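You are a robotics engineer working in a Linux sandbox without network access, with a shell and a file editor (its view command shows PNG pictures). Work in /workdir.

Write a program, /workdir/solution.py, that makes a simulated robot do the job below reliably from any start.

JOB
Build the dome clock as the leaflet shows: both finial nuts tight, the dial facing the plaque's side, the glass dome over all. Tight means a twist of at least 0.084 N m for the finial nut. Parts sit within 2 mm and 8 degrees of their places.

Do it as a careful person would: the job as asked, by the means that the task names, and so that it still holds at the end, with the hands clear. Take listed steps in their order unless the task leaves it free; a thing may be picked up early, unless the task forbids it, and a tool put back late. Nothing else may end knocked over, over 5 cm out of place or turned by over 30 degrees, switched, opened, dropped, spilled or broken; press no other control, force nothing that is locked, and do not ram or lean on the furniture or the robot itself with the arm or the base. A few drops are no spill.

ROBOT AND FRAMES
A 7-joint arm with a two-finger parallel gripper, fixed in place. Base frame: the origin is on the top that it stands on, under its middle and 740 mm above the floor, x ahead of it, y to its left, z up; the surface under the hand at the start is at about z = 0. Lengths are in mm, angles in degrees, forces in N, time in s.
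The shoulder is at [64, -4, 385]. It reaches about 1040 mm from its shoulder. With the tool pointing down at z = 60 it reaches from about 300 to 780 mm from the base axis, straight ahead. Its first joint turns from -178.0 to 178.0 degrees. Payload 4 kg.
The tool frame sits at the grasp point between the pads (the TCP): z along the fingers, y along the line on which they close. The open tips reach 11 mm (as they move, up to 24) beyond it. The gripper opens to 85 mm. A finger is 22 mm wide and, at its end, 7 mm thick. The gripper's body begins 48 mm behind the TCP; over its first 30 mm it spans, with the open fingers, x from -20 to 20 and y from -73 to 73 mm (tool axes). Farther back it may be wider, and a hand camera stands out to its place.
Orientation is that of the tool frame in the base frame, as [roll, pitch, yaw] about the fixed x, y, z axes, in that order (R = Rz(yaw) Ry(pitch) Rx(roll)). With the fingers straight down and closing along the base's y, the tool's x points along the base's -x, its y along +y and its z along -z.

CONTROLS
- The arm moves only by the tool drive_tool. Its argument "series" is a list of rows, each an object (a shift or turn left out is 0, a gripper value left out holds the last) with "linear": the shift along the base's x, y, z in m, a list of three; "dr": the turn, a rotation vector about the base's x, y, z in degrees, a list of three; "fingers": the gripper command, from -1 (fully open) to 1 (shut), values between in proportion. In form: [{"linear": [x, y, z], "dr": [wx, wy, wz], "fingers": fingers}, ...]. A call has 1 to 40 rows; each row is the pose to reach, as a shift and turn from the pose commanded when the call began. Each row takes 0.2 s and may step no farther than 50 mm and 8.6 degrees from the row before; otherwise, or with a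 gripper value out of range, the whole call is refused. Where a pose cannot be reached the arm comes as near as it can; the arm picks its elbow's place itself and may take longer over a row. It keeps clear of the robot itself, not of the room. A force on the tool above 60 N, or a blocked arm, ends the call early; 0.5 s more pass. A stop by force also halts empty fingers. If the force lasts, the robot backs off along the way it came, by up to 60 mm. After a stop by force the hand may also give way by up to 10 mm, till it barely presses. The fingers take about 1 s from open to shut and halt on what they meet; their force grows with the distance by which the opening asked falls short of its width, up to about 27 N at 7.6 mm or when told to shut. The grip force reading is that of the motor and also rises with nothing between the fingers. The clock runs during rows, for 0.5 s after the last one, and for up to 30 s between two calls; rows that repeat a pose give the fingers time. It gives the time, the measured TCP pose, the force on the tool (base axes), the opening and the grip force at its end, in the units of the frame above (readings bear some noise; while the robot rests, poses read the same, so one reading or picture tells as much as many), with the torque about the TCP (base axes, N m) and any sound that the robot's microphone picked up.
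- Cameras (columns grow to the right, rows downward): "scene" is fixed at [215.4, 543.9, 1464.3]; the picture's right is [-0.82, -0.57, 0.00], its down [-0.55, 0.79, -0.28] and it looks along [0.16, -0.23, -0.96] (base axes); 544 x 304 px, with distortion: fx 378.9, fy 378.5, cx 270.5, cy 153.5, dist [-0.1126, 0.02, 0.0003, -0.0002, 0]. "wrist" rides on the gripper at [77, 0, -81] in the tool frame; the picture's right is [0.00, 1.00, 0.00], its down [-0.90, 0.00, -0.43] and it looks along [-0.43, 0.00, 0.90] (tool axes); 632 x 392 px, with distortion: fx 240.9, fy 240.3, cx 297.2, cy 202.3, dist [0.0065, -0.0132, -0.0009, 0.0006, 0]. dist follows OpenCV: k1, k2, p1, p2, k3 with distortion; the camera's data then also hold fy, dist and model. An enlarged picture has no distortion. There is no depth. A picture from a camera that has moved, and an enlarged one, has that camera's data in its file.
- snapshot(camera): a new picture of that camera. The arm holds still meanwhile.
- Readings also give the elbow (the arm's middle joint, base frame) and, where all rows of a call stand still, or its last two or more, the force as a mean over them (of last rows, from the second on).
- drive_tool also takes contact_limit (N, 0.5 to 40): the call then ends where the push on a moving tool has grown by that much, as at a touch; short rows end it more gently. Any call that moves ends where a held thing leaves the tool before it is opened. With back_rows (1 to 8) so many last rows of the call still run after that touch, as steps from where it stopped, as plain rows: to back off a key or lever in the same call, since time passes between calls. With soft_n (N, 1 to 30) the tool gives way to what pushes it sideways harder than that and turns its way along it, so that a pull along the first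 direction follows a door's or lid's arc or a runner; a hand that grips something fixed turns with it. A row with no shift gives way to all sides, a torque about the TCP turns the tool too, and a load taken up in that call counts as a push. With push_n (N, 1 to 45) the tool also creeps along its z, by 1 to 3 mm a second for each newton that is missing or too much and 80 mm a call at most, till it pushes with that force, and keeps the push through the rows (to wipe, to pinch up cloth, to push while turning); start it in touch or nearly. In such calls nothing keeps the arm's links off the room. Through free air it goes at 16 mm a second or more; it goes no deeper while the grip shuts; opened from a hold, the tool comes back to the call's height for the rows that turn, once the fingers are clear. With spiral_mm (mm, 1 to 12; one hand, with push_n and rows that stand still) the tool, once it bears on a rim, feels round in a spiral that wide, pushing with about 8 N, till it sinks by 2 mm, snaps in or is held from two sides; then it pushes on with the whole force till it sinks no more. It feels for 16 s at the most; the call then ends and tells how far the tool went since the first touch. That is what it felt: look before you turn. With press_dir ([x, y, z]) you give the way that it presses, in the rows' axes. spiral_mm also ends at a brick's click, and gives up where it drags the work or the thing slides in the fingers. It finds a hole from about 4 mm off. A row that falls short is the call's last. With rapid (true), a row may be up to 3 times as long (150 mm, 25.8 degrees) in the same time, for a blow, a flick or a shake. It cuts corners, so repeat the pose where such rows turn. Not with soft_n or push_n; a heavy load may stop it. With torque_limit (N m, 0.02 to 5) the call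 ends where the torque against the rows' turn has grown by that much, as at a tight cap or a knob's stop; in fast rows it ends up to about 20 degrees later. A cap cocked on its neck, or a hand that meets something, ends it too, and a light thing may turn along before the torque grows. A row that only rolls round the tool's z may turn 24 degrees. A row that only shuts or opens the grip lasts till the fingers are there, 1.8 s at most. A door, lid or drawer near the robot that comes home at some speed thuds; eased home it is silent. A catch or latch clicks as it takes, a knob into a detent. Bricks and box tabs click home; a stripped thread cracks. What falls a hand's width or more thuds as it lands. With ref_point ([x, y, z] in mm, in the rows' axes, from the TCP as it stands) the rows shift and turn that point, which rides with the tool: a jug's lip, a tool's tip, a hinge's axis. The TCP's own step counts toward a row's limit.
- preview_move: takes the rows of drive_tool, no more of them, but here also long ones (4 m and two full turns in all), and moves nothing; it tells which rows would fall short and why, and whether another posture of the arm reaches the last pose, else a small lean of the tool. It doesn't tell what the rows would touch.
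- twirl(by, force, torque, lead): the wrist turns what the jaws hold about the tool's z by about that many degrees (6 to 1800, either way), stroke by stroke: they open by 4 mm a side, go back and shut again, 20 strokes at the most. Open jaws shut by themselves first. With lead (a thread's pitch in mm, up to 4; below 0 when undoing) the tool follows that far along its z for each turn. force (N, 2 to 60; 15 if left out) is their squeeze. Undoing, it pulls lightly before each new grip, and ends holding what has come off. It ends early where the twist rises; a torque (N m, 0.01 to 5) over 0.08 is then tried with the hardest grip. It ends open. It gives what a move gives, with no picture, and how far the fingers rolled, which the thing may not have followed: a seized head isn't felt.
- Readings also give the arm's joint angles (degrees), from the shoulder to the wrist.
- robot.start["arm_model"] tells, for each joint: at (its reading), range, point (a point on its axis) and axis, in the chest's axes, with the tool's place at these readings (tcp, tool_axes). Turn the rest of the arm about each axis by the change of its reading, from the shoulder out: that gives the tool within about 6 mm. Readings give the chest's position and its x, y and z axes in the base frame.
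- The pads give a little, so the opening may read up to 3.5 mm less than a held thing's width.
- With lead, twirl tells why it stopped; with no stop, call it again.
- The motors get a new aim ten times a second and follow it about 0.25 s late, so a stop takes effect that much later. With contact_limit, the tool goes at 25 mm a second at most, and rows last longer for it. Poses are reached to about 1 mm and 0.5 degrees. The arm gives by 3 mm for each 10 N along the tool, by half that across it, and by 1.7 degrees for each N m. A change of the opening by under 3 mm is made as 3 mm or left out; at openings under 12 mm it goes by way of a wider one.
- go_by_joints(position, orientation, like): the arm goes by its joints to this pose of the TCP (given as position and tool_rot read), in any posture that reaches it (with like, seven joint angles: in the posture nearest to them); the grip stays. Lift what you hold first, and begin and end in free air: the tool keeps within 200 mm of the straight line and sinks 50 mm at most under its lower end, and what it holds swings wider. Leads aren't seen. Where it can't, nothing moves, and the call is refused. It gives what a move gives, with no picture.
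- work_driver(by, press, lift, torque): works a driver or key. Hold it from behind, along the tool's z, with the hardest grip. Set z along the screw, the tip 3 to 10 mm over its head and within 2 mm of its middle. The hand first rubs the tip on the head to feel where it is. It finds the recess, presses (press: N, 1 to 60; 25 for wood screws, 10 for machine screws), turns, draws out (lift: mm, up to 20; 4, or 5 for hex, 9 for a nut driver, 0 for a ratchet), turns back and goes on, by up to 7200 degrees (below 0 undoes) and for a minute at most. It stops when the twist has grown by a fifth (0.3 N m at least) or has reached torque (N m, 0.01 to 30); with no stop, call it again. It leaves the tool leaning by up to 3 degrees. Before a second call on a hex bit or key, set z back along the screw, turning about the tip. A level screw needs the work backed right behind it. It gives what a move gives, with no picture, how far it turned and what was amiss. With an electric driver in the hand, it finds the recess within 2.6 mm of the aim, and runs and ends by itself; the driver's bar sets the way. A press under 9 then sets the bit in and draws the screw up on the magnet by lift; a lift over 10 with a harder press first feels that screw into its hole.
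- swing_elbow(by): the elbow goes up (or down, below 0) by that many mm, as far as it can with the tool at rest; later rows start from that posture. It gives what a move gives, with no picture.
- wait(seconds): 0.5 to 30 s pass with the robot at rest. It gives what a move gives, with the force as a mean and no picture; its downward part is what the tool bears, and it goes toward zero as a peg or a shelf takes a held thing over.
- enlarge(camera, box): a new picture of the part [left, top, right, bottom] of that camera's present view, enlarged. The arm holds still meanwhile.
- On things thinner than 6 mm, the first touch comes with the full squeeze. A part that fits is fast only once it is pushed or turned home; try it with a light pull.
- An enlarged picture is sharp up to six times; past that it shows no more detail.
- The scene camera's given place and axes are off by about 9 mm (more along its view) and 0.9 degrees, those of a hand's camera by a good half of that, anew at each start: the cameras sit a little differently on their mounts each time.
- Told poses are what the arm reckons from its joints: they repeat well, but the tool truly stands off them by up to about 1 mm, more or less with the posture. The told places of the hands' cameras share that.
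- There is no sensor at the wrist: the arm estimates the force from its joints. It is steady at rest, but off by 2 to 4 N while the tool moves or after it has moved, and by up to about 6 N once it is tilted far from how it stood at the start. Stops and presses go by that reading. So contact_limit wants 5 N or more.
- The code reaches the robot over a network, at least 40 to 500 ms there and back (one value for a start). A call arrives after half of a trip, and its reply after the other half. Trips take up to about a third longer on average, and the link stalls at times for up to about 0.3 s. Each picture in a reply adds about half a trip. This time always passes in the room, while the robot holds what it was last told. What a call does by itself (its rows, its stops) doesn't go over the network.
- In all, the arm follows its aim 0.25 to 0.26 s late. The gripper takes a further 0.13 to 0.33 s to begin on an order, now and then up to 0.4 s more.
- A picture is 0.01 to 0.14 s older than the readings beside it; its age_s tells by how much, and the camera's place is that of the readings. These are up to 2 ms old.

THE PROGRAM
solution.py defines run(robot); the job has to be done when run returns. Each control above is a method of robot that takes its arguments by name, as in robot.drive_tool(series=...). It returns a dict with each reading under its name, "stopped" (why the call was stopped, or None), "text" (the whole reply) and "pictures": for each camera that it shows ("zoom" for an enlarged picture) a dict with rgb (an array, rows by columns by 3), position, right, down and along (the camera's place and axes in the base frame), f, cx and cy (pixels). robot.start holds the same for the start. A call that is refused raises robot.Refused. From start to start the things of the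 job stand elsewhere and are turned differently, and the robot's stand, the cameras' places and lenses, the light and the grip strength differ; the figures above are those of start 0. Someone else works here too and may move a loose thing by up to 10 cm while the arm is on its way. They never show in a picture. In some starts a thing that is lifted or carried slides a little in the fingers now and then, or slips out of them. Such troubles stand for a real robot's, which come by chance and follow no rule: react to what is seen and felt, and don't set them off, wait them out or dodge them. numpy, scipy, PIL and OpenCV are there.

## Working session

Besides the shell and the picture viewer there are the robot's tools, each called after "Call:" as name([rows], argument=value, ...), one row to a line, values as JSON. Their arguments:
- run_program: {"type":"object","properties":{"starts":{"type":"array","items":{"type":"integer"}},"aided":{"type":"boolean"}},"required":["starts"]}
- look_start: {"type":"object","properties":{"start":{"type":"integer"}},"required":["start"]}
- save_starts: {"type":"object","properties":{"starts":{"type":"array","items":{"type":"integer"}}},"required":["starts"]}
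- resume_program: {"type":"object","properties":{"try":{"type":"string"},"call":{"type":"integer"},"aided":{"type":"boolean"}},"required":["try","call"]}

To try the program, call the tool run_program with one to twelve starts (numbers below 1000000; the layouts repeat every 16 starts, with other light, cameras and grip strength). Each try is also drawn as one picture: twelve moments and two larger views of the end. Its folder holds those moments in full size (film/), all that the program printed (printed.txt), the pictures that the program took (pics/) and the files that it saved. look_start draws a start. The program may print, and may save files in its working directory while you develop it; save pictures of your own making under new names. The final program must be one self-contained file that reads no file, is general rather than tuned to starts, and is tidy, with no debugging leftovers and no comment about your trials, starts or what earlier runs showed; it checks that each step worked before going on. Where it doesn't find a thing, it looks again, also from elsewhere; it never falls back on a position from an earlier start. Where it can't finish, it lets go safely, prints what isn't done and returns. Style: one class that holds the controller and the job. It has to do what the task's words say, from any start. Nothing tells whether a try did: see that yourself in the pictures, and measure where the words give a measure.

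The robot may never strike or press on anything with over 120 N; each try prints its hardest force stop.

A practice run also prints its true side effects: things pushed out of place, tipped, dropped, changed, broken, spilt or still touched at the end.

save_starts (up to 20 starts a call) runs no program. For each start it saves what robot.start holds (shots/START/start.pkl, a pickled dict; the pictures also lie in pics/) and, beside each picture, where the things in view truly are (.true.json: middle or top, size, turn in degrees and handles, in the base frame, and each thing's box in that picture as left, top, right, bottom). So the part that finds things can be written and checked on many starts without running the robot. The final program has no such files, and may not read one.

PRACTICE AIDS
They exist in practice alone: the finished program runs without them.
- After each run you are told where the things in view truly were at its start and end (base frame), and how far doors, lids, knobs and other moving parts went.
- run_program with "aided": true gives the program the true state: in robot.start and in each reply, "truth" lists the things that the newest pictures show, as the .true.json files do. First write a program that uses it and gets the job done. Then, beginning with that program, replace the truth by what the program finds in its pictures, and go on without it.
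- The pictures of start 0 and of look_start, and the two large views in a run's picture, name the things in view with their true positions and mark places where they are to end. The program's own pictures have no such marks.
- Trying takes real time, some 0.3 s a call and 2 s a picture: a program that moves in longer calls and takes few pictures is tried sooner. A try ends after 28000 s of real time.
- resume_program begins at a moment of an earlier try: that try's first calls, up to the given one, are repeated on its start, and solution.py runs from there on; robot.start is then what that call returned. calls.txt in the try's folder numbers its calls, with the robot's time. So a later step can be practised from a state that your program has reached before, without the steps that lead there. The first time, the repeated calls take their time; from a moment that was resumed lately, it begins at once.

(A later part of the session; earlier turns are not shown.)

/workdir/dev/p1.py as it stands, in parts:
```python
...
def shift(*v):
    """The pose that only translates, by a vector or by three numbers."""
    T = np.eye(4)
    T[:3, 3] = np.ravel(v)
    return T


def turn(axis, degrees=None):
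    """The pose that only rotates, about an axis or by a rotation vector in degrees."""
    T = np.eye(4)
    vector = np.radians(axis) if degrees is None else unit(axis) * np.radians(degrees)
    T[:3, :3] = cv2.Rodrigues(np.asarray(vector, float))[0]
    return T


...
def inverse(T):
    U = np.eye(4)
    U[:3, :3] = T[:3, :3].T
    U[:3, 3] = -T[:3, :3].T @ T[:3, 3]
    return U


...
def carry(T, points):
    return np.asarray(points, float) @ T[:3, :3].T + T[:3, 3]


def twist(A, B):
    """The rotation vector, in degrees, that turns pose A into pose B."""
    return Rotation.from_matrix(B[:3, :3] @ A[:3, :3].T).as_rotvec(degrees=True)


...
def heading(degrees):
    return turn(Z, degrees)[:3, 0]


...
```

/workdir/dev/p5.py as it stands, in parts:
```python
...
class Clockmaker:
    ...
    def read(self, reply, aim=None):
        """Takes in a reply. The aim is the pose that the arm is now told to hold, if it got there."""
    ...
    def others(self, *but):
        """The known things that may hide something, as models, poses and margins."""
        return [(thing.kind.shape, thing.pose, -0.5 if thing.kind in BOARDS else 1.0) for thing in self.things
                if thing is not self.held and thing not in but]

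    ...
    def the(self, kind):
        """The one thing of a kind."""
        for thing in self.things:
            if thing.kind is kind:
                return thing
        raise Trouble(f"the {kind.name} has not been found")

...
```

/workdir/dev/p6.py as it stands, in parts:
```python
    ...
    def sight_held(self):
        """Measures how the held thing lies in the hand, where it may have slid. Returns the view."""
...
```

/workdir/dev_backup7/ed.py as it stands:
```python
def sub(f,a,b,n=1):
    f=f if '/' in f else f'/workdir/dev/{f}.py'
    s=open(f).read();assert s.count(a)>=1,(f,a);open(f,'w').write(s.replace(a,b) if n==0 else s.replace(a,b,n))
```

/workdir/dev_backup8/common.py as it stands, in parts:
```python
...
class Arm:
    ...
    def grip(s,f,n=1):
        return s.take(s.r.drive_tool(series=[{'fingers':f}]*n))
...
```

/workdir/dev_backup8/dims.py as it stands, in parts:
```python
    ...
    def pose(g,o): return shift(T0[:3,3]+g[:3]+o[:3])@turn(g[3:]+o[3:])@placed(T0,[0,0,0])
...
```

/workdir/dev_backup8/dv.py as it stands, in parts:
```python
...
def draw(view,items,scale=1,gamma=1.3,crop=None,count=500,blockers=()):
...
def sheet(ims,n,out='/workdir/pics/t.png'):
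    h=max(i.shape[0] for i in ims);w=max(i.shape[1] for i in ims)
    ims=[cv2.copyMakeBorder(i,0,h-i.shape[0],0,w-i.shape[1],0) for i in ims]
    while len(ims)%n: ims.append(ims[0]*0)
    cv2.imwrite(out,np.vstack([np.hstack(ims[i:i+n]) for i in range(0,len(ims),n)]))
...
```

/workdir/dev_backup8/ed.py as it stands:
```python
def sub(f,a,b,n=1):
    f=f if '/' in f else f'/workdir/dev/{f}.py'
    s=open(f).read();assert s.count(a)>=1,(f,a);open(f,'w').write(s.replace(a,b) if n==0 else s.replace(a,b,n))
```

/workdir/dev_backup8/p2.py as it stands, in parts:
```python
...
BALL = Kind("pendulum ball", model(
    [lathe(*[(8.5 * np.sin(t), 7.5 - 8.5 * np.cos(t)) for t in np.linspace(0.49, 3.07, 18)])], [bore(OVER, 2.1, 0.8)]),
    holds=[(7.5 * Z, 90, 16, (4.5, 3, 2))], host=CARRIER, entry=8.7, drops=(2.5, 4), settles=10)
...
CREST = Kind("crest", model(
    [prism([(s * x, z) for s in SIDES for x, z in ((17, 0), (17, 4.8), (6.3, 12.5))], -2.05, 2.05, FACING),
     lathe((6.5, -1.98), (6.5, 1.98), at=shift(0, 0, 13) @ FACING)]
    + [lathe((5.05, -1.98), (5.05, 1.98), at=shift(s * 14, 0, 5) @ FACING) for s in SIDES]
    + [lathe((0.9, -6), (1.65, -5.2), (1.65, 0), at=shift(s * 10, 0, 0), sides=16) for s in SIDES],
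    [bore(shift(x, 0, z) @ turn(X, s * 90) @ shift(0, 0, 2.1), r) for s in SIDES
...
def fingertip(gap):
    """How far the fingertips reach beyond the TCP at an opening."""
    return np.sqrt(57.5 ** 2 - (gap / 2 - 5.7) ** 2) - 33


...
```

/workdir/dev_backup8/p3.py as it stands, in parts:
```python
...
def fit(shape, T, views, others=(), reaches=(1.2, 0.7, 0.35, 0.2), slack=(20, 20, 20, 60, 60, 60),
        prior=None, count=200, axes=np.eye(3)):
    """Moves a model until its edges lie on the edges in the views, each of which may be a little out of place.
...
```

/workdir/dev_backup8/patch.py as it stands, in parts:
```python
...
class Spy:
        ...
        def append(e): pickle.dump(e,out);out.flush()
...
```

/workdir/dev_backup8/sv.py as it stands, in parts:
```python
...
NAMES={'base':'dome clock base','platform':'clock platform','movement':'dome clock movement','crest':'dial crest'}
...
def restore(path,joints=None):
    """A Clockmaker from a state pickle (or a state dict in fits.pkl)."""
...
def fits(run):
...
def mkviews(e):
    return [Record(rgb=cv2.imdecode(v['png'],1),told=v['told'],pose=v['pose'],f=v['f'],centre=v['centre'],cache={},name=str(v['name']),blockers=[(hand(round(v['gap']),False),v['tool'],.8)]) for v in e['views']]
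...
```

View /workdir/pics/t.png

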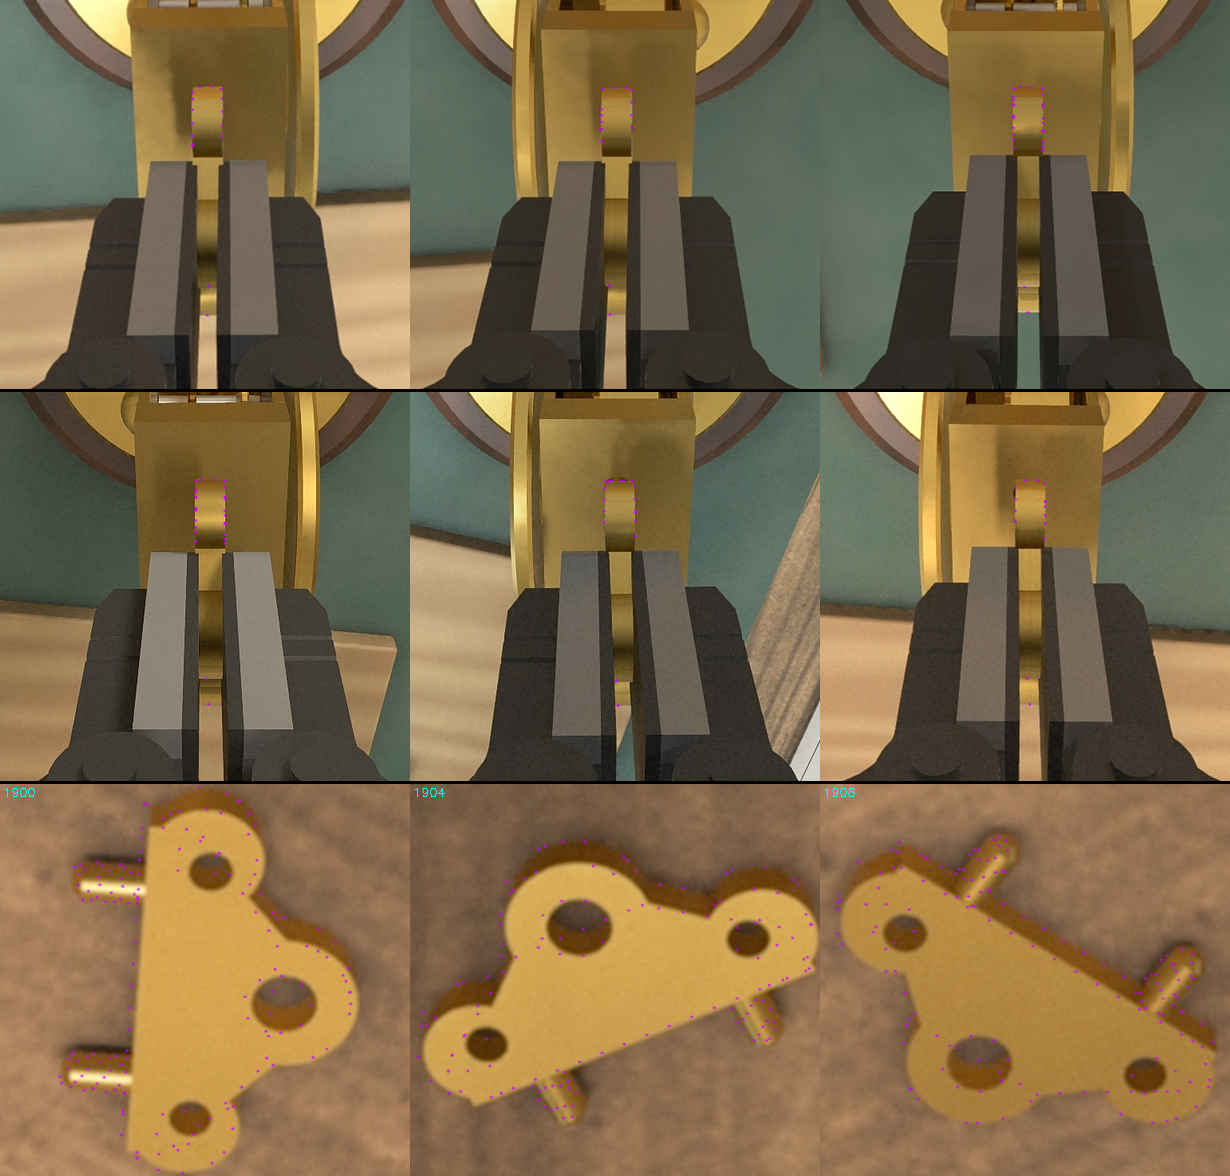

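```bash
cd /workdir; cat > dev/t94.py <<'P'
exec(open('/workdir/dev/sv.py').read())
ims=[]
for run,hi in (('035_start205',1427),('035_start206',1796)):
  L=[e for e in fits(run) if e['kind']=='crest' and hi-22<e['n']<=hi]
  for e in L:
    print(run,e['n'],e['who'],e['pose'][:3,3],e['share'])
    for v in mkviews(e): ims.append(draw(v,[(CREST.shape,e['pose'])],1,count=150,blockers=v.blockers)[:, 160:470])
sheet(ims,4)
P
python3 dev/t94.py;  dev/lg 035_start205 1408 1426
```

```text
035_start205 1419 refit [706.78 232.59  20.23] 0.42359396836540814
035_start205 1424 settle [705.56 232.15  41.55] 0.5184018928120283
035_start205 1427 settle [465.92 214.15 154.44] 0.42498164719392706
035_start206 1788 refit [400.56 -56.18  20.09] 0.4507458941371789
035_start206 1793 settle [399.56 -55.87  42.25] 0.4689076382482253
035_start206 1796 settle [564.29  97.1  152.17] 0.45557870587647703
[1408] . go_by 0 [523 229 178] [178 -1 -37] F [-2 -0 -0] g 12 q [29 42 3 89 0 49 -65]
[1409] . go_by 0 [577 239 161] [178 0 17] F [-2 -0 -0] g 12 q [26 49 2 77 0 54 -8]
[1410] . go_by 0 [625 242 143] [179 1 72] F [-1 -0 -0] g 12 q [24 56 0 66 2 58 48]
[1411] . go_by 0 [669 240 122] [-179 0 126] F [-0 0 -0] g 12 q [21 63 -1 54 1 63 105]
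[1412] . go_by 0 [705 233 99] [180 -0 -178] F [-1 -0 -0] g 12 q [19 70 -2 42 2 68 161]
[1413] . drive 3 [705 233 75] [-179 -0 -178] F [-0 -0 -0] g 12 q [19 72 -2 42 2 66 161]
[1414] . drive 3 [705 233 90] [180 -0 -178] F [-1 -0 -1] g 12 q [19 71 -2 42 2 67 161]
[1415] . drive 4 [704 278 90] [-179 -0 -178] F [-0 -1 -0] g 12 q [23 74 -2 35 2 72 157]
[1417] . drive 4 [705 233 90] [180 -0 -178] F [-0 -0 -1] g 12 q [20 71 -1 42 1 67 161]
[1418] . drive 3 [704 232 75] [-179 -0 -178] F [-0 -0 -0] g 12 q [20 72 -1 42 1 66 161]
[1419] fit refit crest [1416 1419] d [ 1.34 -0.46 0.12] w [ 0.01 -0. 0.23] share 0.42 len 53
[1420] . drive 4 L7} [706 232 65] [-180 0 -178] F [-0 -0 0] g 12 q [19 73 -1 42 1 65 162]
[1421] . drive 8 L7} [706 232 50] [-180 0 -178] F [-1 -0 0] g 12 q [19 74 -1 42 1 64 162]
[1422] . drive 1 [706 232 50] [-180 0 -178] F [-1 -0 0] g 4 q [19 74 -1 42 1 64 162]
[1423] . drive 8 [706 232 72] [-180 0 -178] F [-1 -0 -1] g 4 q [19 72 -1 42 2 66 162]
[1424] fit settle crest [1424] d [ 0.67 -0.07 0 ] w [-0.03 1.29 -0.01] share 0.52 len 17
[1424] == insert crest cpu 209
[1425] . go_by 0 [466 214 210] [179 1 178] F [-0 0 -1] g 4 q [28 33 0 102 0 45 150]
[1426] . drive 3 [466 213 185] [179 1 178] F [-0 0 1] g 4 q [28 35 0 103 0 41 150]
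```

View /workdir/pics/t.png

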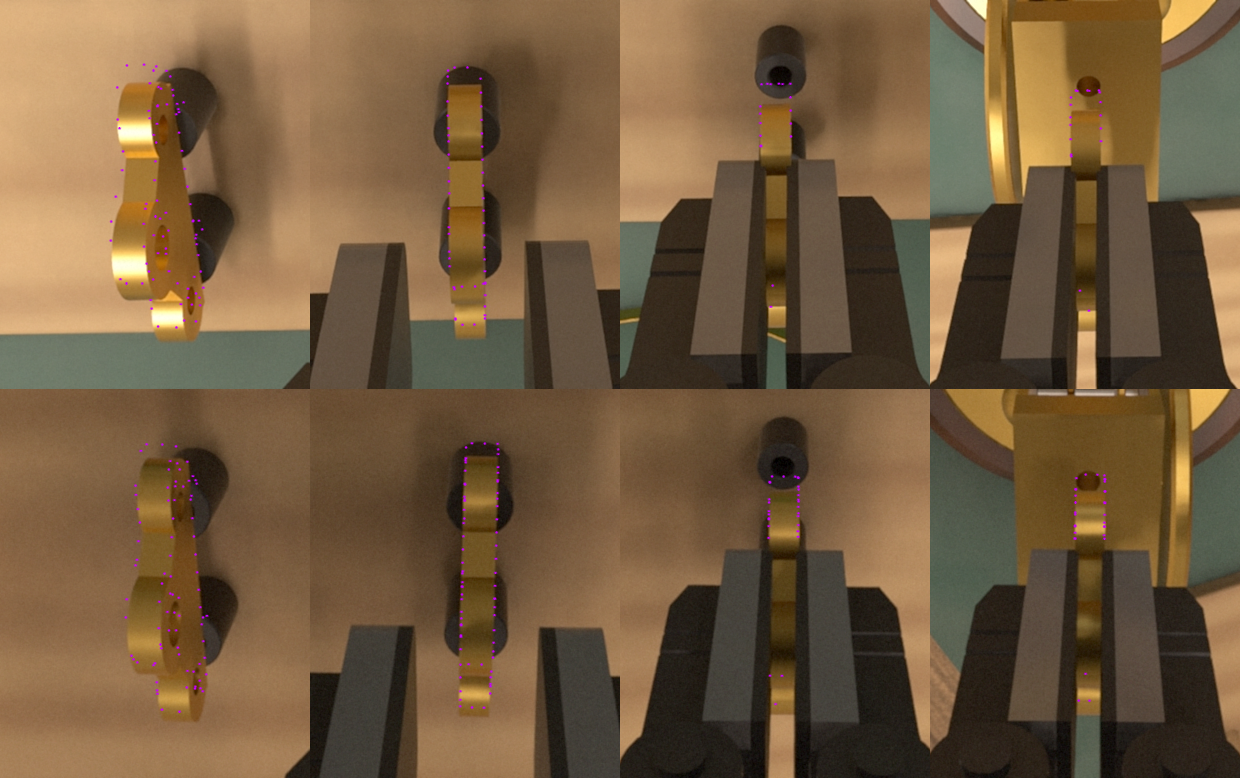

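```bash
cd /workdir; cat > dev/t95.py <<'P'
exec(open('/workdir/dev/sv.py').read())
from multiprocessing import Pool
def job(d):
    run=d.split('/')[-1];out=[]
    try: L=fits(run)
    except Exception: return out
    for e in L:
        if e['kind']=='crest' and e['who']=='refit' and len(e['views'])<=2 and e['prior'][2,3]<60:
            c=restore(e['state'],1);t=c.the(CREST);V=mkviews(e);others=c.others(t);T=e['prior']
            level=np.abs(T[2,1:3]).max()>.9998
            slack=(3,3,.7,.1,.1,5) if level else (3,3,1,4,4,4)
            R=[fit(CREST.shape,shift(o)@T,V,others,np.geomspace(2.5,.2,5),slack) for o in [0*X]+[3.25*heading(a) for a in range(0,360,45)]]
            b=max(R,key=lambda r:r[1]*r[2])
            out.append(f"{run} {e['n']} nv{len(V)} first {R[0][1]:.2f}/{R[0][2]:.0f} d {(inverse(T)@R[0][0])[:3,3]} best {b[1]:.2f}/{b[2]:.0f} vs first {(inverse(R[0][0])@b[0])[:3,3]}")
    return out
if __name__=='__main__':
    with Pool(4) as p:
        for o in p.imap(job,sorted(glob.glob('/workdir/runs/03[015]_start*'))):
            for l in o: print(l)
P
nproc; OMP_NUM_THREADS=1 python3 dev/t95.py
```

```text
2
030_start145 2969 nv2 first 0.61/76 d [-0.92  1.05  0.42] best 0.62/77 vs first [-0.17  0.02  0.13]
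030_start145 3011 nv2 first 0.04/13 d [-0.88 -0.06  0.67] best 0.05/17 vs first [-2.63  0.02 -1.8 ]
030_start145 3046 nv2 first 0.49/133 d [0.97 0.23 0.71] best 0.49/133 vs first [0. 0. 0.]
030_start145 3085 nv2 first 0.50/85 d [ 0.41 -0.04  0.15] best 0.50/85 vs first [0. 0. 0.]
030_start148 1877 nv2 first 0.66/86 d [0.86 0.61 0.42] best 0.66/86 vs first [ 0.05 -0.01 -0.06]
030_start149 1966 nv2 first 0.65/96 d [-0.16  0.43  0.13] best 0.65/96 vs first [0. 0. 0.]
030_start149 2011 nv2 first 0.65/100 d [ 0.32  0.33 -0.08] best 0.65/100 vs first [ 0.08 -0.01 -0.08]
030_start155 1605 nv2 first 0.61/90 d [1.42 0.51 0.52] best 0.63/93 vs first [ 0.07 -0.    0.07]
030_start155 1650 nv2 first 0.46/102 d [ 0.17  0.58 -0.  ] best 0.46/102 vs first [0. 0. 0.]
030_start155 1710 nv2 first 0.45/94 d [0.1  0.46 0.47] best 0.49/101 vs first [-0.02  0.03 -0.52]
030_start156 2096 nv2 first 0.65/87 d [0.72 0.83 0.44] best 0.65/87 vs first [ 0.04  0.   -0.04]
030_start156 2138 nv2 first 0.63/95 d [ 0.16  0.57 -0.1 ] best 0.63/95 vs first [-0.06  0.02  0.06]
030_start158 1660 nv2 first 0.64/86 d [ 0.32 -0.02  0.54] best 0.64/86 vs first [0. 0. 0.]
030_start158 1708 nv2 first 0.53/93 d [-0.23  0.01 -1.04] best 0.53/93 vs first [ 0.02  0.04 -0.03]
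030_start158 1752 nv2 first 0.51/86 d [-0.37  0.23 -1.06] best 0.51/87 vs first [-0.03  0.02 -0.02]
030_start158 1797 nv2 first 0.44/57 d [ 1.22 -0.03 -1.26] best 0.44/57 vs first [ 0.1   0.1  -0.01]
030_start158 1847 nv2 first 0.46/62 d [ 0.86 -0.08 -1.25] best 0.46/62 vs first [ 0.05  0.02 -0.02]
030_start158 1897 nv2 first 0.42/58 d [ 1.24 -0.21 -0.97] best 0.42/58 vs first [ 0.05  0.04 -0.01]
030_start158 1948 nv2 first 0.49/68 d [ 0.96  0.03 -0.49] best 0.50/69 vs first [0.17 0.15 0.04]
030_start158 1996 nv2 first 0.45/109 d [ 0.29 -0.12 -0.24] best 0.45/109 vs first [0. 0. 0.]
030_start158 2046 nv2 first 0.43/59 d [ 1.29 -0.11 -1.03] best 0.43/59 vs first [0. 0. 0.]
030_start158 2094 nv2 first 0.50/74 d [ 1.23 -0.07 -0.96] best 0.50/75 vs first [ 0.01  0.01 -0.02]
030_start158 2145 nv2 first 0.47/55 d [ 0.32 -0.12 -0.78] best 0.47/55 vs first [-0.01 -0.01 -0.02]
030_start158 2188 nv2 first 0.43/60 d [ 0.64 -0.15 -0.71] best 0.45/61 vs first [ 0.04  0.02 -0.02]
031_start160 1459 nv2 first 0.63/92 d [0.92 0.24 0.3 ] best 0.64/93 vs first [ 0.05 -0.01 -0.05]
031_start162 1243 nv2 first 0.68/86 d [-0.38  0.15  0.56] best 0.68/86 vs first [0. 0. 0.]
031_start162 1333 nv2 first 0.58/81 d [ 0.35  0.18 -0.21] best 0.58/82 vs first [ 0.11 -0.01 -0.07]
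031_start163 1142 nv2 first 0.47/60 d [1.77 1.49 0.1 ] best 0.64/90 vs first [ 0.94 -0.01  0.13]
031_start163 1258 nv2 first 0.53/74 d [-0.28  0.49 -0.05] best 0.53/75 vs first [-0.08  0.03  0.08]
031_start164 1503 nv2 first 0.57/87 d [0.64 1.08 0.36] best 0.57/87 vs first [0. 0. 0.]
031_start165 1679 nv2 first 0.58/86 d [0.43 0.3  0.28] best 0.58/86 vs first [0. 0. 0.]
031_start166 1350 nv2 first 0.61/82 d [ 0.48  0.76 -0.17] best 0.61/82 vs first [ 0.04  0.02 -0.05]
031_start167 1163 nv2 first 0.64/95 d [1.01 1.06 0.48] best 0.64/95 vs first [0. 0. 0.]
031_start168 1177 nv2 first 0.62/82 d [0.99 0.25 0.38] best 0.62/82 vs first [0. 0. 0.]
031_start169 1459 nv2 first 0.61/89 d [1.15 0.32 0.57] best 0.61/89 vs first [0. 0. 0.]
031_start170 1214 nv2 first 0.67/89 d [ 0.48 -0.02  0.33] best 0.67/89 vs first [0. 0. 0.]
031_start173 1182 nv2 first 0.64/84 d [2.65 0.36 0.54] best 0.64/84 vs first [0. 0. 0.]
035_start195 1178 nv2 first 0.68/90 d [0.04 0.42 0.4 ] best 0.68/90 vs first [0. 0. 0.]
035_start196 1407 nv2 first 0.67/88 d [0.68 0.19 0.09] best 0.67/88 vs first [0. 0. 0.]
035_start197 1880 nv2 first 0.63/84 d [0.64 0.01 0.36] best 0.63/84 vs first [0. 0. 0.]
035_start197 1922 nv2 first 0.67/90 d [0.21 0.44 0.17] best 0.67/90 vs first [0. 0. 0.]
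035_start198 1279 nv2 first 0.68/89 d [ 0.15 -0.12  0.26] best 0.68/89 vs first [ 0.04 -0.01 -0.04]
035_start199 1437 nv2 first 0.66/95 d [-0.43  0.02  0.66] best 0.66/95 vs first [0. 0. 0.]
035_start200 1366 nv2 first 0.65/95 d [0.4  0.28 0.46] best 0.65/95 vs first [0. 0. 0.]
035_start201 1382 nv2 first 0.39/47 d [0.76 0.59 0.22] best 0.57/75 vs first [2.04 0.01 0.31]
035_start202 1536 nv2 first 0.66/97 d [1.94 0.43 0.47] best 0.66/97 vs first [0. 0. 0.]
035_start203 1299 nv2 first 0.71/93 d [0.16 0.23 0.35] best 0.71/93 vs first [0. 0. 0.]
035_start204 1691 nv2 first 0.59/87 d [0.56 0.48 0.06] best 0.59/87 vs first [0. 0. 0.]
035_start205 1419 nv2 first 0.42/53 d [ 1.32 -0.5   0.12] best 0.64/84 vs first [ 2.38 -0.07  0.03]
035_start205 1530 nv2 first 0.51/157 d [ 0.41  0.11 -0.04] best 0.51/157 vs first [-0.02  0.04 -0.03]
035_start205 1564 nv2 first 0.52/86 d [1.19 0.   0.98] best 0.52/86 vs first [0.01 0.02 0.02]
035_start206 1788 nv2 first 0.45/64 d [-0.31  1.27 -0.06] best 0.57/82 vs first [ 1.74 -0.01 -0.03]
```

```bash
cd /workdir; cat > dev/t96.py <<'P'
exec(open('/workdir/dev/sv.py').read())
from multiprocessing import Pool
def job(d):
    run=d.split('/')[-1];out=[];n=0
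    try: L=fits(run)
    except Exception: return out,0
    for e in L:
        if e['who']=='refit' and e['kind']!='base' and len(e['views'])==2 and .4<=e['share']<.56 and e['state']['held'] is None and e['prior'][2,3]<60:
            c=restore(e['state'],1);k=KN[e['kind']];T=e['prior']
            t=min((t for t in c.things if t.kind is k),key=lambda t:np.linalg.norm(t.pose[:3,3]-T[:3,3]))
            if t.seat is not None: continue
            V=mkviews(e);others=c.others(t);n+=1
            level=np.abs(T[2,1:3]).max()>.9998
            slack=(3,3,.7,.1,.1,5) if level or k is BALL else (3,3,1,4,4,4)
            slack=(*slack[:5],slack[5] if k.period else .01)
            R=[fit(k.shape,shift(o)@T,V,others,np.geomspace(2.5,.2,5),slack) for o in [0*X]+[3.25*heading(a) for a in range(0,360,45)]]
            b=max(R[1:],key=lambda r:r[1]*r[2]);m=lambda T:carry(T,k.shape.middle)
            if b[1]>R[0][1]+.05:
                tr=[x['centre'] for x in e['truth'] if x['name']==NAMES.get(k.name,k.name) and np.linalg.norm(x['centre']-m(T))<12]
                out.append(f"{run} {e['n']} {k.name} first {R[0][1]:.2f}/{R[0][2]:.0f} best {b[1]:.2f}/{b[2]:.0f} moved {m(b[0])-m(R[0][0])} "+(f"err {m(R[0][0])-tr[0]} -> {m(b[0])-tr[0]}" if tr else ''))
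    return out,n
if __name__=='__main__':
    N=0
    with Pool(2) as p:
        for o,n in p.imap(job,sorted(glob.glob('/workdir/runs/03[15]_start*'))):
            N+=n
            for l in o: print(l)
    print(N)
P
time OMP_NUM_THREADS=1 python3 dev/t96.py
```

```text
031_start163 1142 crest first 0.47/60 best 0.64/90 moved [-0.72 -0.6   0.13] err [ 0.16 -1.06 -0.05] -> [-0.56 -1.66  0.08]
035_start205 1419 crest first 0.42/53 best 0.64/84 moved [ 2.38 -0.    0.03] 
035_start206 1788 crest first 0.45/64 best 0.57/82 moved [ 1.24  1.22 -0.03] 
129
real	0m18.941s
user	0m36.270s
sys	0m0.469s
```

```bash
cd /workdir; mkdir -p dev_backup9; cp dev/p[1-7]*.py dev/patch.py dev_backup9/; cat > dev/e50.py <<'P'
from ed import sub
sub('p6',"if share < 0.4 and reach >= 2:","if share < 0.56 and reach >= 2:")
P
cd dev; python3 e50.py; cd ..; cat > dev/t97.py <<'P'
exec(open('/workdir/dev/sv.py').read())
from multiprocessing import Pool
import sys
KIND=sys.argv[1] if len(sys.argv)>1 else 'crest'
OFF=[(0,0,0),(1.5,0,0),(-1.5,0,0),(3,0,0),(-3,0,0),(0,-2,0),(0,-4,0),(0,2,0),(0,0,8),(0,0,-8)]
def job(d):
    run=d.split('/')[-1];out=[]
    try: L=fits(run)
    except Exception: return out
    L=[e for e in L if e['who']=='settle' and e['kind']==KIND and e['state']['gap']<(10 if KIND=='crest' else 99)]
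    for e in L[:3:2]:
        c=restore(e['state'],1);v=mkviews(e)[0];c.close_up=lambda *a:v
        h0=inverse(c.tool)@e['pose'];row=[]
        for x,z,t in OFF:
            piv=shift(Z*(fingertip(c.grip.width)-4))
            c.grip.hold=piv@shift(x,0,z)@turn(Y,t)@inverse(piv)@h0
            try: c.sight_held();dd=(c.grip.hold-h0)[:3,3];row.append((dd[0],dd[2],twist(h0,c.grip.hold)[1]))
            except Trouble: row.append((np.nan,)*3)
        out.append((run,e['n'],row))
    return out
if __name__=='__main__':
    A=[]
    print(' '*18,' '.join(f'{str(o):>13}' for o in OFF))
    with Pool(2) as p:
        for o in p.imap(job,[d for d in sorted(glob.glob('/workdir/runs/035_start*')) if d[-3:] not in('205','206','201')]):
            for run,n,row in o:
                print(run[-3:],f'{n:5d}',' '*8,' '.join(f'{a:4.1f},{b:4.1f},{t:3.0f}' for a,b,t in row));A.append(row)
    A=np.array(A);print('mean |x|',np.nanmean(np.abs(A[...,0]),0),'\n|x|>1',np.mean(~(np.abs(A[...,0])<1),0),'\n|tilt|>5',np.mean(np.abs(A[...,2])>5,0))
P
time OMP_NUM_THREADS=1 python3 dev/t97.py
```

```text
                       (0, 0, 0)   (1.5, 0, 0)  (-1.5, 0, 0)     (3, 0, 0)    (-3, 0, 0)    (0, -2, 0)    (0, -4, 0)     (0, 2, 0)     (0, 0, 8)    (0, 0, -8)
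195  1183           0.0,-0.1,  0  1.4,-0.2,  0 -1.6,-0.1,  0  3.0,-0.0,  0 -3.0,-0.0,  0 -0.3,-2.2,  0  0.2,-3.9, -0 -0.3, 1.8,  1  1.5, 0.1,  8 -1.4,-0.2, -8
195  1190           0.0,-0.0,  0  1.4,-0.1,  0 -1.5,-0.0,  0  3.1, 0.1, -0 -0.5, 0.6,  0 -0.3,-2.2,  0  0.4,-3.7, -0 -0.5, 0.6,  0  1.4, 0.0,  8 -1.5,-0.4, -8
196  1412           0.0,-0.0, -0  1.4,-0.1,  0 -1.1, 0.3,  1  3.0,-0.0,  0  0.6,-0.7,  1  0.5,-1.7, -1  0.0,-4.0, -0 -0.2, 1.8,  0  1.5,-0.0,  8 -1.5,-0.2, -8
196  1419           0.0,-0.0,  0  0.7,-0.5,  0 -1.6,-0.1,  0  3.0,-0.0, -0  0.8,-1.1,  1  0.6,-1.6, -1  0.2,-3.9, -0 -0.6, 1.6,  1  1.5,-0.1,  8 -1.5,-0.1, -8
197  1927           0.0,-0.0,  0  0.7,-0.6, -1 -1.6,-0.1,  0  2.8,-0.2,  0  3.2,-0.1, 13  1.0,-1.4,  1  0.2,-3.9, -0 -0.4, 1.7,  1  1.6, 0.1,  8 -1.4,-0.1, -8
197  1934           0.0,-0.0,  0  1.7, 0.1,  0 -1.9,-0.3, -1  2.9,-0.1, -0 -2.8, 0.1,  1 -0.5,-2.3, -0  0.5,-3.7,  1 -0.6, 1.6,  1  1.3,-0.1,  7 -1.5,-0.3, -8
198  1284           0.0,-0.0, -0  1.6, 0.1, -0 -1.6,-0.1,  0  2.9,-0.1,  0  0.4,-0.5,  1  0.5,-1.7, -1  0.2,-3.9, -0 -0.5, 1.7,  1  1.5,-0.1,  8 -1.4,-0.1, -8
198  1290           0.0,-0.0,  0  1.6, 0.1,  0 -1.6,-0.0,  0  3.0,-0.0, -0  0.5,-0.7,  1  0.5,-1.7, -1  0.2,-3.9, -0 -0.3, 1.8,  1  1.5,-0.0,  8 -1.5,-0.1, -8
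199  1442           0.0,-0.1,  0  1.3,-0.3,  1 -1.5,-0.1,  0  3.0,-0.0,  0 -2.7, 0.2, -1  0.1,-1.9, -0 -0.1,-4.0,  0 -0.1, 1.8,  1  1.7,-0.1,  7 -1.7,-0.0, -8
199  1449           0.1,-0.0,  0  1.3,-0.2,  1 -1.1, 0.3, -1  3.0, 0.0,  0 -3.0,-0.1,  0  0.1,-1.8, -1  0.2,-3.8, -1 -0.0, 1.9,  1  1.4,-0.4,  8 -1.5, 0.1, -9
200  1371           0.1,-0.1,  0  1.0,-0.4, -1 -1.5,-0.1,  0  3.2, 0.1,  0  1.2,-1.6,  2 -0.3,-2.2,  0  0.4,-3.8, -0 -0.0, 2.0,  0  1.5, 0.0,  8 -1.4,-0.3, -8
200  1377           0.0,-0.0,  0  1.4,-0.1,  0 -1.5,-0.1,  0  2.8,-0.2, -1 -3.0, 0.0,  0 -0.3,-2.2,  0  0.3,-3.8, -0  0.3, 2.2,  1  1.4, 0.1,  7 -1.4,-0.4, -8
202  1541           0.1,-0.1,  0  1.4,-0.2,  1 -1.5,-0.0,  0  3.2, 0.1,  0 -3.0,-0.0,  0  1.0,-1.5,  1  0.3,-3.9, -0  0.1, 2.0, -0  1.6, 0.0,  8 -1.4,-0.2, -8
202  1549           0.1,-0.0,  0  1.8, 0.1,  1 -1.8,-0.2,  1  2.5,-0.4, -1 -2.9, 0.1, -0  0.2,-1.9, -0  0.0,-4.0,  0  0.1, 2.0,  1  1.3,-0.1,  6 -1.6,-0.3, -8
203  1304           0.0,-0.0,  0  1.3,-0.2,  0 -1.6,-0.1,  0  3.0,-0.0, -1 -2.9, 0.1, -0  0.6,-1.6, -1  0.3,-3.8, -0  0.1, 2.0,  0  1.5, 0.1,  8 -1.4,-0.3, -8
203  1310          -0.0, 0.0, -0  0.5,-0.6,  1 -1.2, 0.2, -1  3.0,-0.0,  0 -2.4, 0.4, -1  0.1,-1.9, -0  0.2,-3.8, -0 -0.2, 1.9,  0  1.4, 0.0,  8 -1.5,-0.2, -8
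204  1696           0.0,-0.0, -0  1.5, 0.0,  0 -1.5,-0.0,  0  3.2, 0.1,  0 -2.9, 0.1, -0 -0.3,-2.2,  1  0.3,-3.9, -0  0.3, 2.1,  1  1.5,-0.2,  7 -1.5,-0.1, -8
204  1703          -0.2,-0.1,  2  1.9, 0.2,  1 -1.2, 0.2, -0  2.8,-0.1, -1  2.6,-2.2, 11  0.1,-2.0,  0  0.1,-3.9, -0  2.7,-2.3, 11  1.4,-0.2,  9 -1.5,-0.2, -7
mean |x| [0.04 1.32 1.49 2.96 2.13 0.41 0.23 0.42 1.46 1.48] 
|x|>1 [0.   0.78 1.   1.   0.72 0.06 0.   0.06 1.   1.  ] 
|tilt|>5 [0.   0.   0.   0.   0.11 0.   0.   0.06 1.   1.  ]
real	0m5.506s
user	0m8.651s
sys	0m0.392s
```

```bash
cd /workdir; sed -n 95,211p dev/p1.py | cut -c1-170; cat > dev/t98.py <<'P'
exec(open('/workdir/dev/sv.py').read())
for d in sorted(glob.glob('/workdir/runs/03[15]_start*')):
    run=d.split('/')[-1]
    try: L=fits(run)
    except Exception: continue
    prev=None
    for e in L:
        if e['who']=='settle' and e['state']['grip']:
            h=e['state']['grip']['hold']
            if prev and prev['kind']==e['kind'] and 0<e['n']-prev['n']<12:
                hp=prev['state']['grip']['hold'];m=KN[e['kind']].shape.middle
                dd=carry(h,m)-carry(hp,m)
                if np.linalg.norm(dd)>1.6: print(run,prev['n'],e['kind'],'tool d',dd,'world',e['state']['tool'][:3,:3]@dd,'w',twist(hp,h)[1].round(0))
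            prev=e
P
python3 dev/t98.py | head -70
```

```text
def bearing(v):
    return np.degrees(np.arctan2(v[1], v[0]))


def heading(degrees):
    return turn(Z, degrees)[:3, 0]


def wrap(degrees, period=360):
    return (degrees + period / 2) % period - period / 2


def pointing(towards, lean=0, origin=(0, 0, 0)):
    """The tool pointing down with its camera towards a bearing; a positive lean raises the camera."""
    return frame(heading(towards), -Z, origin) @ turn(Y, lean)


# --------------------------------------------------------------------------------- solid models

def lathe(*profile, at=np.eye(4), sides=36):
    """The corners of a convex solid of revolution with the profile (radius, height), ..."""
    a = np.arange(sides) * 2 * np.pi / sides
    grown = 1 + (np.pi / sides) ** 2 / 3
    return carry(at, [(r * grown * np.cos(t), r * grown * np.sin(t), z) for r, z in profile for t in a])


def prism(outline, low, high, at=np.eye(4)):
    return carry(at, [(x, y, z) for x, y in outline for z in (low, high)])


def block(x0, x1, y0, y1, z0, z1, at=np.eye(4)):
    return prism([(x0, y0), (x1, y0), (x1, y1), (x0, y1)], z0, z1, at)


def bore(at, radius, bevel=0.0, owner=0):
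    """The rims of a hole that opens along the z axis of a pose, as (start, end, normal, owner) edges."""
    a = np.arange(25) * 2 * np.pi / 24
    out = np.column_stack([np.cos(a), np.sin(a), 0 * a])
    rims = [(out * (radius + bevel), np.tile(Z, (25, 1)))]
    if bevel:
        rims.append((out * radius - Z * bevel, (Z - out) / np.sqrt(2)))
    return [(carry(at, p[:-1]), carry(at, p[1:]), n[:-1] @ at[:3, :3].T, owner) for p, n in rims]


def window(at, x, y):
    """The rim of a rectangular opening, given by half its sides, as edges like those of a bore."""
    corners = carry(at, [(x, y, 0), (-x, y, 0), (-x, -y, 0), (x, -y, 0)])
    return [(corners, np.roll(corners, 1, axis=0), np.tile(at[:3, 2], (4, 1)), 0)]


def model(solids, bores=(), glass=(), grain=2.5):
    """A model made of convex solids: their faces, their edges and points spread over their surface."""
    hulls, edges, cloud = [], [], []
    for index, corners in enumerate([*solids, *glass]):
        hull = ConvexHull(corners)
        normals = hull.equations[:, :3]
        face, side = np.nonzero(hull.neighbors > np.arange(len(normals))[:, None])
        other = hull.neighbors[face, side]
        bend = np.sum(normals[face] * normals[other], axis=1)
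        ends = [corners[hull.simplices[face, (side + k) % 3]] for k in (1, 2)]
        real = bend < 0.99999
        edges.append((ends[0][real], ends[1][real], normals[face][real], normals[other][real],
                      bend[real] < 0.95, np.full(real.sum(), index)))
        low, high = corners.min(axis=0), corners.max(axis=0)
        hulls.append(Record(corners=corners[hull.vertices], planes=np.unique(hull.equations.round(5), axis=0),
                            low=low, high=high, middle=(low + high) / 2, radius=np.linalg.norm(high - low) / 2,
                            opaque=index < len(solids)))
        triangles = corners[hull.simplices]
        steps = np.ceil(np.linalg.norm(triangles - np.roll(triangles, 1, axis=1), axis=2).max(axis=1) / grain)
        for n in np.unique(steps).astype(int):
            i, j = np.triu_indices(n + 1)
            cloud.append((np.column_stack([i, j - i, n - j]) / n @ triangles[steps == n]).reshape(-1, 3))
    for a, b, normal, owner in (rim for hole in bores for rim in hole):
        edges.append((a, b, normal, normal, np.ones(len(a), bool), np.full(len(a), owner)))
    a, b, left, right, sharp, owner = (np.concatenate(column) for column in zip(*edges))
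    corners = np.concatenate([hull.corners for hull in hulls])
    cloud = np.concatenate([corners, *cloud])
    cloud = cloud[np.unique(np.floor(cloud / grain) @ [1, 1e3, 1e6], return_index=True)[1]]
    middle = (corners.min(axis=0) + corners.max(axis=0)) / 2
    return Record(hulls=hulls, a=a, b=b, left=left, right=right, sharp=sharp, owner=owner, cloud=cloud,
                  corners=corners, middle=middle, radius=np.linalg.norm(corners - middle, axis=1).max())


def hidden(points, eye, shape, T=np.eye(4), margin=0.0, owner=None, glass=False):
    """Which of the points a model at pose T hides from the eye."""
    back = inverse(T)
    points, eye = carry(back, points), carry(back, eye)
    rays = eye - points
    covered = np.zeros(len(points), bool)
    length = np.sum(rays * rays, axis=1)

    def passing(body):
        along = np.clip(np.sum((body.middle - points) * rays, axis=1) / length, 0, 1)
        return np.linalg.norm(points + rays * along[:, None] - body.middle, axis=1) < body.radius + 2 * max(margin, 0)

    for index, hull in enumerate(shape.hulls if passing(shape).any() else ()):
        near = passing(hull) & ~covered & (owner != index)
        if (hull.opaque or glass) and near.any():
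            slope = rays[near] @ hull.planes[:, :3].T
            slope[np.abs(slope) < 1e-9] = 1e-9
            cut = (margin - points[near] @ hull.planes[:, :3].T - hull.planes[:, 3]) / slope
            enter = np.where(slope < 0, cut, 0).max(axis=1).clip(0, None)
            covered[near] = enter < np.where(slope > 0, cut, 1).min(axis=1).clip(None, 1)
    return covered


def touches(shape, T, cloud, margin, below):
    """Whether a model, at pose T or straight above it, comes within a margin of points not well below all of it."""
    corners = carry(T, shape.corners)
    low, high = corners.min(axis=0), corners.max(axis=0)
    near = cloud[cloud[:, 2] > low[2] - below]
    for axis in (0, 1):
        near = near[(near[:, axis] > low[axis] - 2 * margin) & (near[:, axis] < high[axis] + 2 * margin)]
    return len(near) > 0 and hidden(near, T[:3, 3] - 1e6 * Z, shape, T, margin, glass=True).any()

031_start162 803 fluted column tool d [-1.88  0.22  3.56] world [-0.61 -1.53 -3.68] w 1.0
031_start165 1150 pendulum ball tool d [-0.05 -0.   -1.95] world [-0.03  0.04  1.95] w -0.0
031_start165 1658 movement tool d [-0.99 -0.27  4.76] world [ 0.48 -0.86 -4.77] w -1.0
031_start168 777 fluted column tool d [-1.22  0.39  1.96] world [-1.27 -0.75 -1.83] w 1.0
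031_start168 1156 movement tool d [-1.77  0.03  2.74] world [-1.12 -1.15 -2.84] w -3.0
031_start168 1216 glass dome tool d [0.3  0.16 5.55] world [-0.08  0.35 -5.55] w 0.0
031_start169 1131 platform tool d [-3.83  0.    0.53] world [-2.78 -2.63 -0.55] w -0.0
031_start170 1250 glass dome tool d [ 1.51  0.64 -0.98] world [1.26 0.   1.43] w 1.0
031_start173 268 pendulum carrier tool d [ 1.46 -0.05  1.89] world [-0.77 -1.21 -1.9 ] w 1.0
031_start173 842 fluted column tool d [-0.86  0.13  1.58] world [-0.83 -0.62 -1.47] w 2.0
031_start173 1157 movement tool d [-1.2   0.26  1.16] world [-0.19  1.2  -1.17] w -1.0
035_start197 298 pendulum carrier tool d [0.11 0.19 2.6 ] world [-0.03  0.25 -2.59] w -0.0
035_start199 1082 fluted column tool d [-0.51  0.08  5.52] world [-0.23  0.39 -5.52] w -0.0
035_start202 1645 glass dome tool d [-3.63 -0.28  3.9 ] world [-4.17 -2.11 -2.57] w -2.0
035_start202 1648 glass dome tool d [-3.34 -0.11  4.11] world [-3.88 -2.13 -2.91] w -0.0
035_start205 1394 movement tool d [-1.49  0.02  5.92] world [ 0.12  1.3  -5.96] w -2.0
035_start205 1443 crest tool d [ 1.25 -0.01 -2.27] world [-0.76 -0.01  2.48] w -13.0
035_start205 1574 crest tool d [ 1.58 -0.2  -2.7 ] world [-0.06  3.01  0.88] w 18.0
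035_start205 1577 crest tool d [-3.55  0.38  3.34] world [ 0.15 -4.88 -0.14] w -2.0
035_start206 1380 fluted column tool d [-2.47  0.35  4.48] world [-2.1   0.78 -4.61] w 1.0
```

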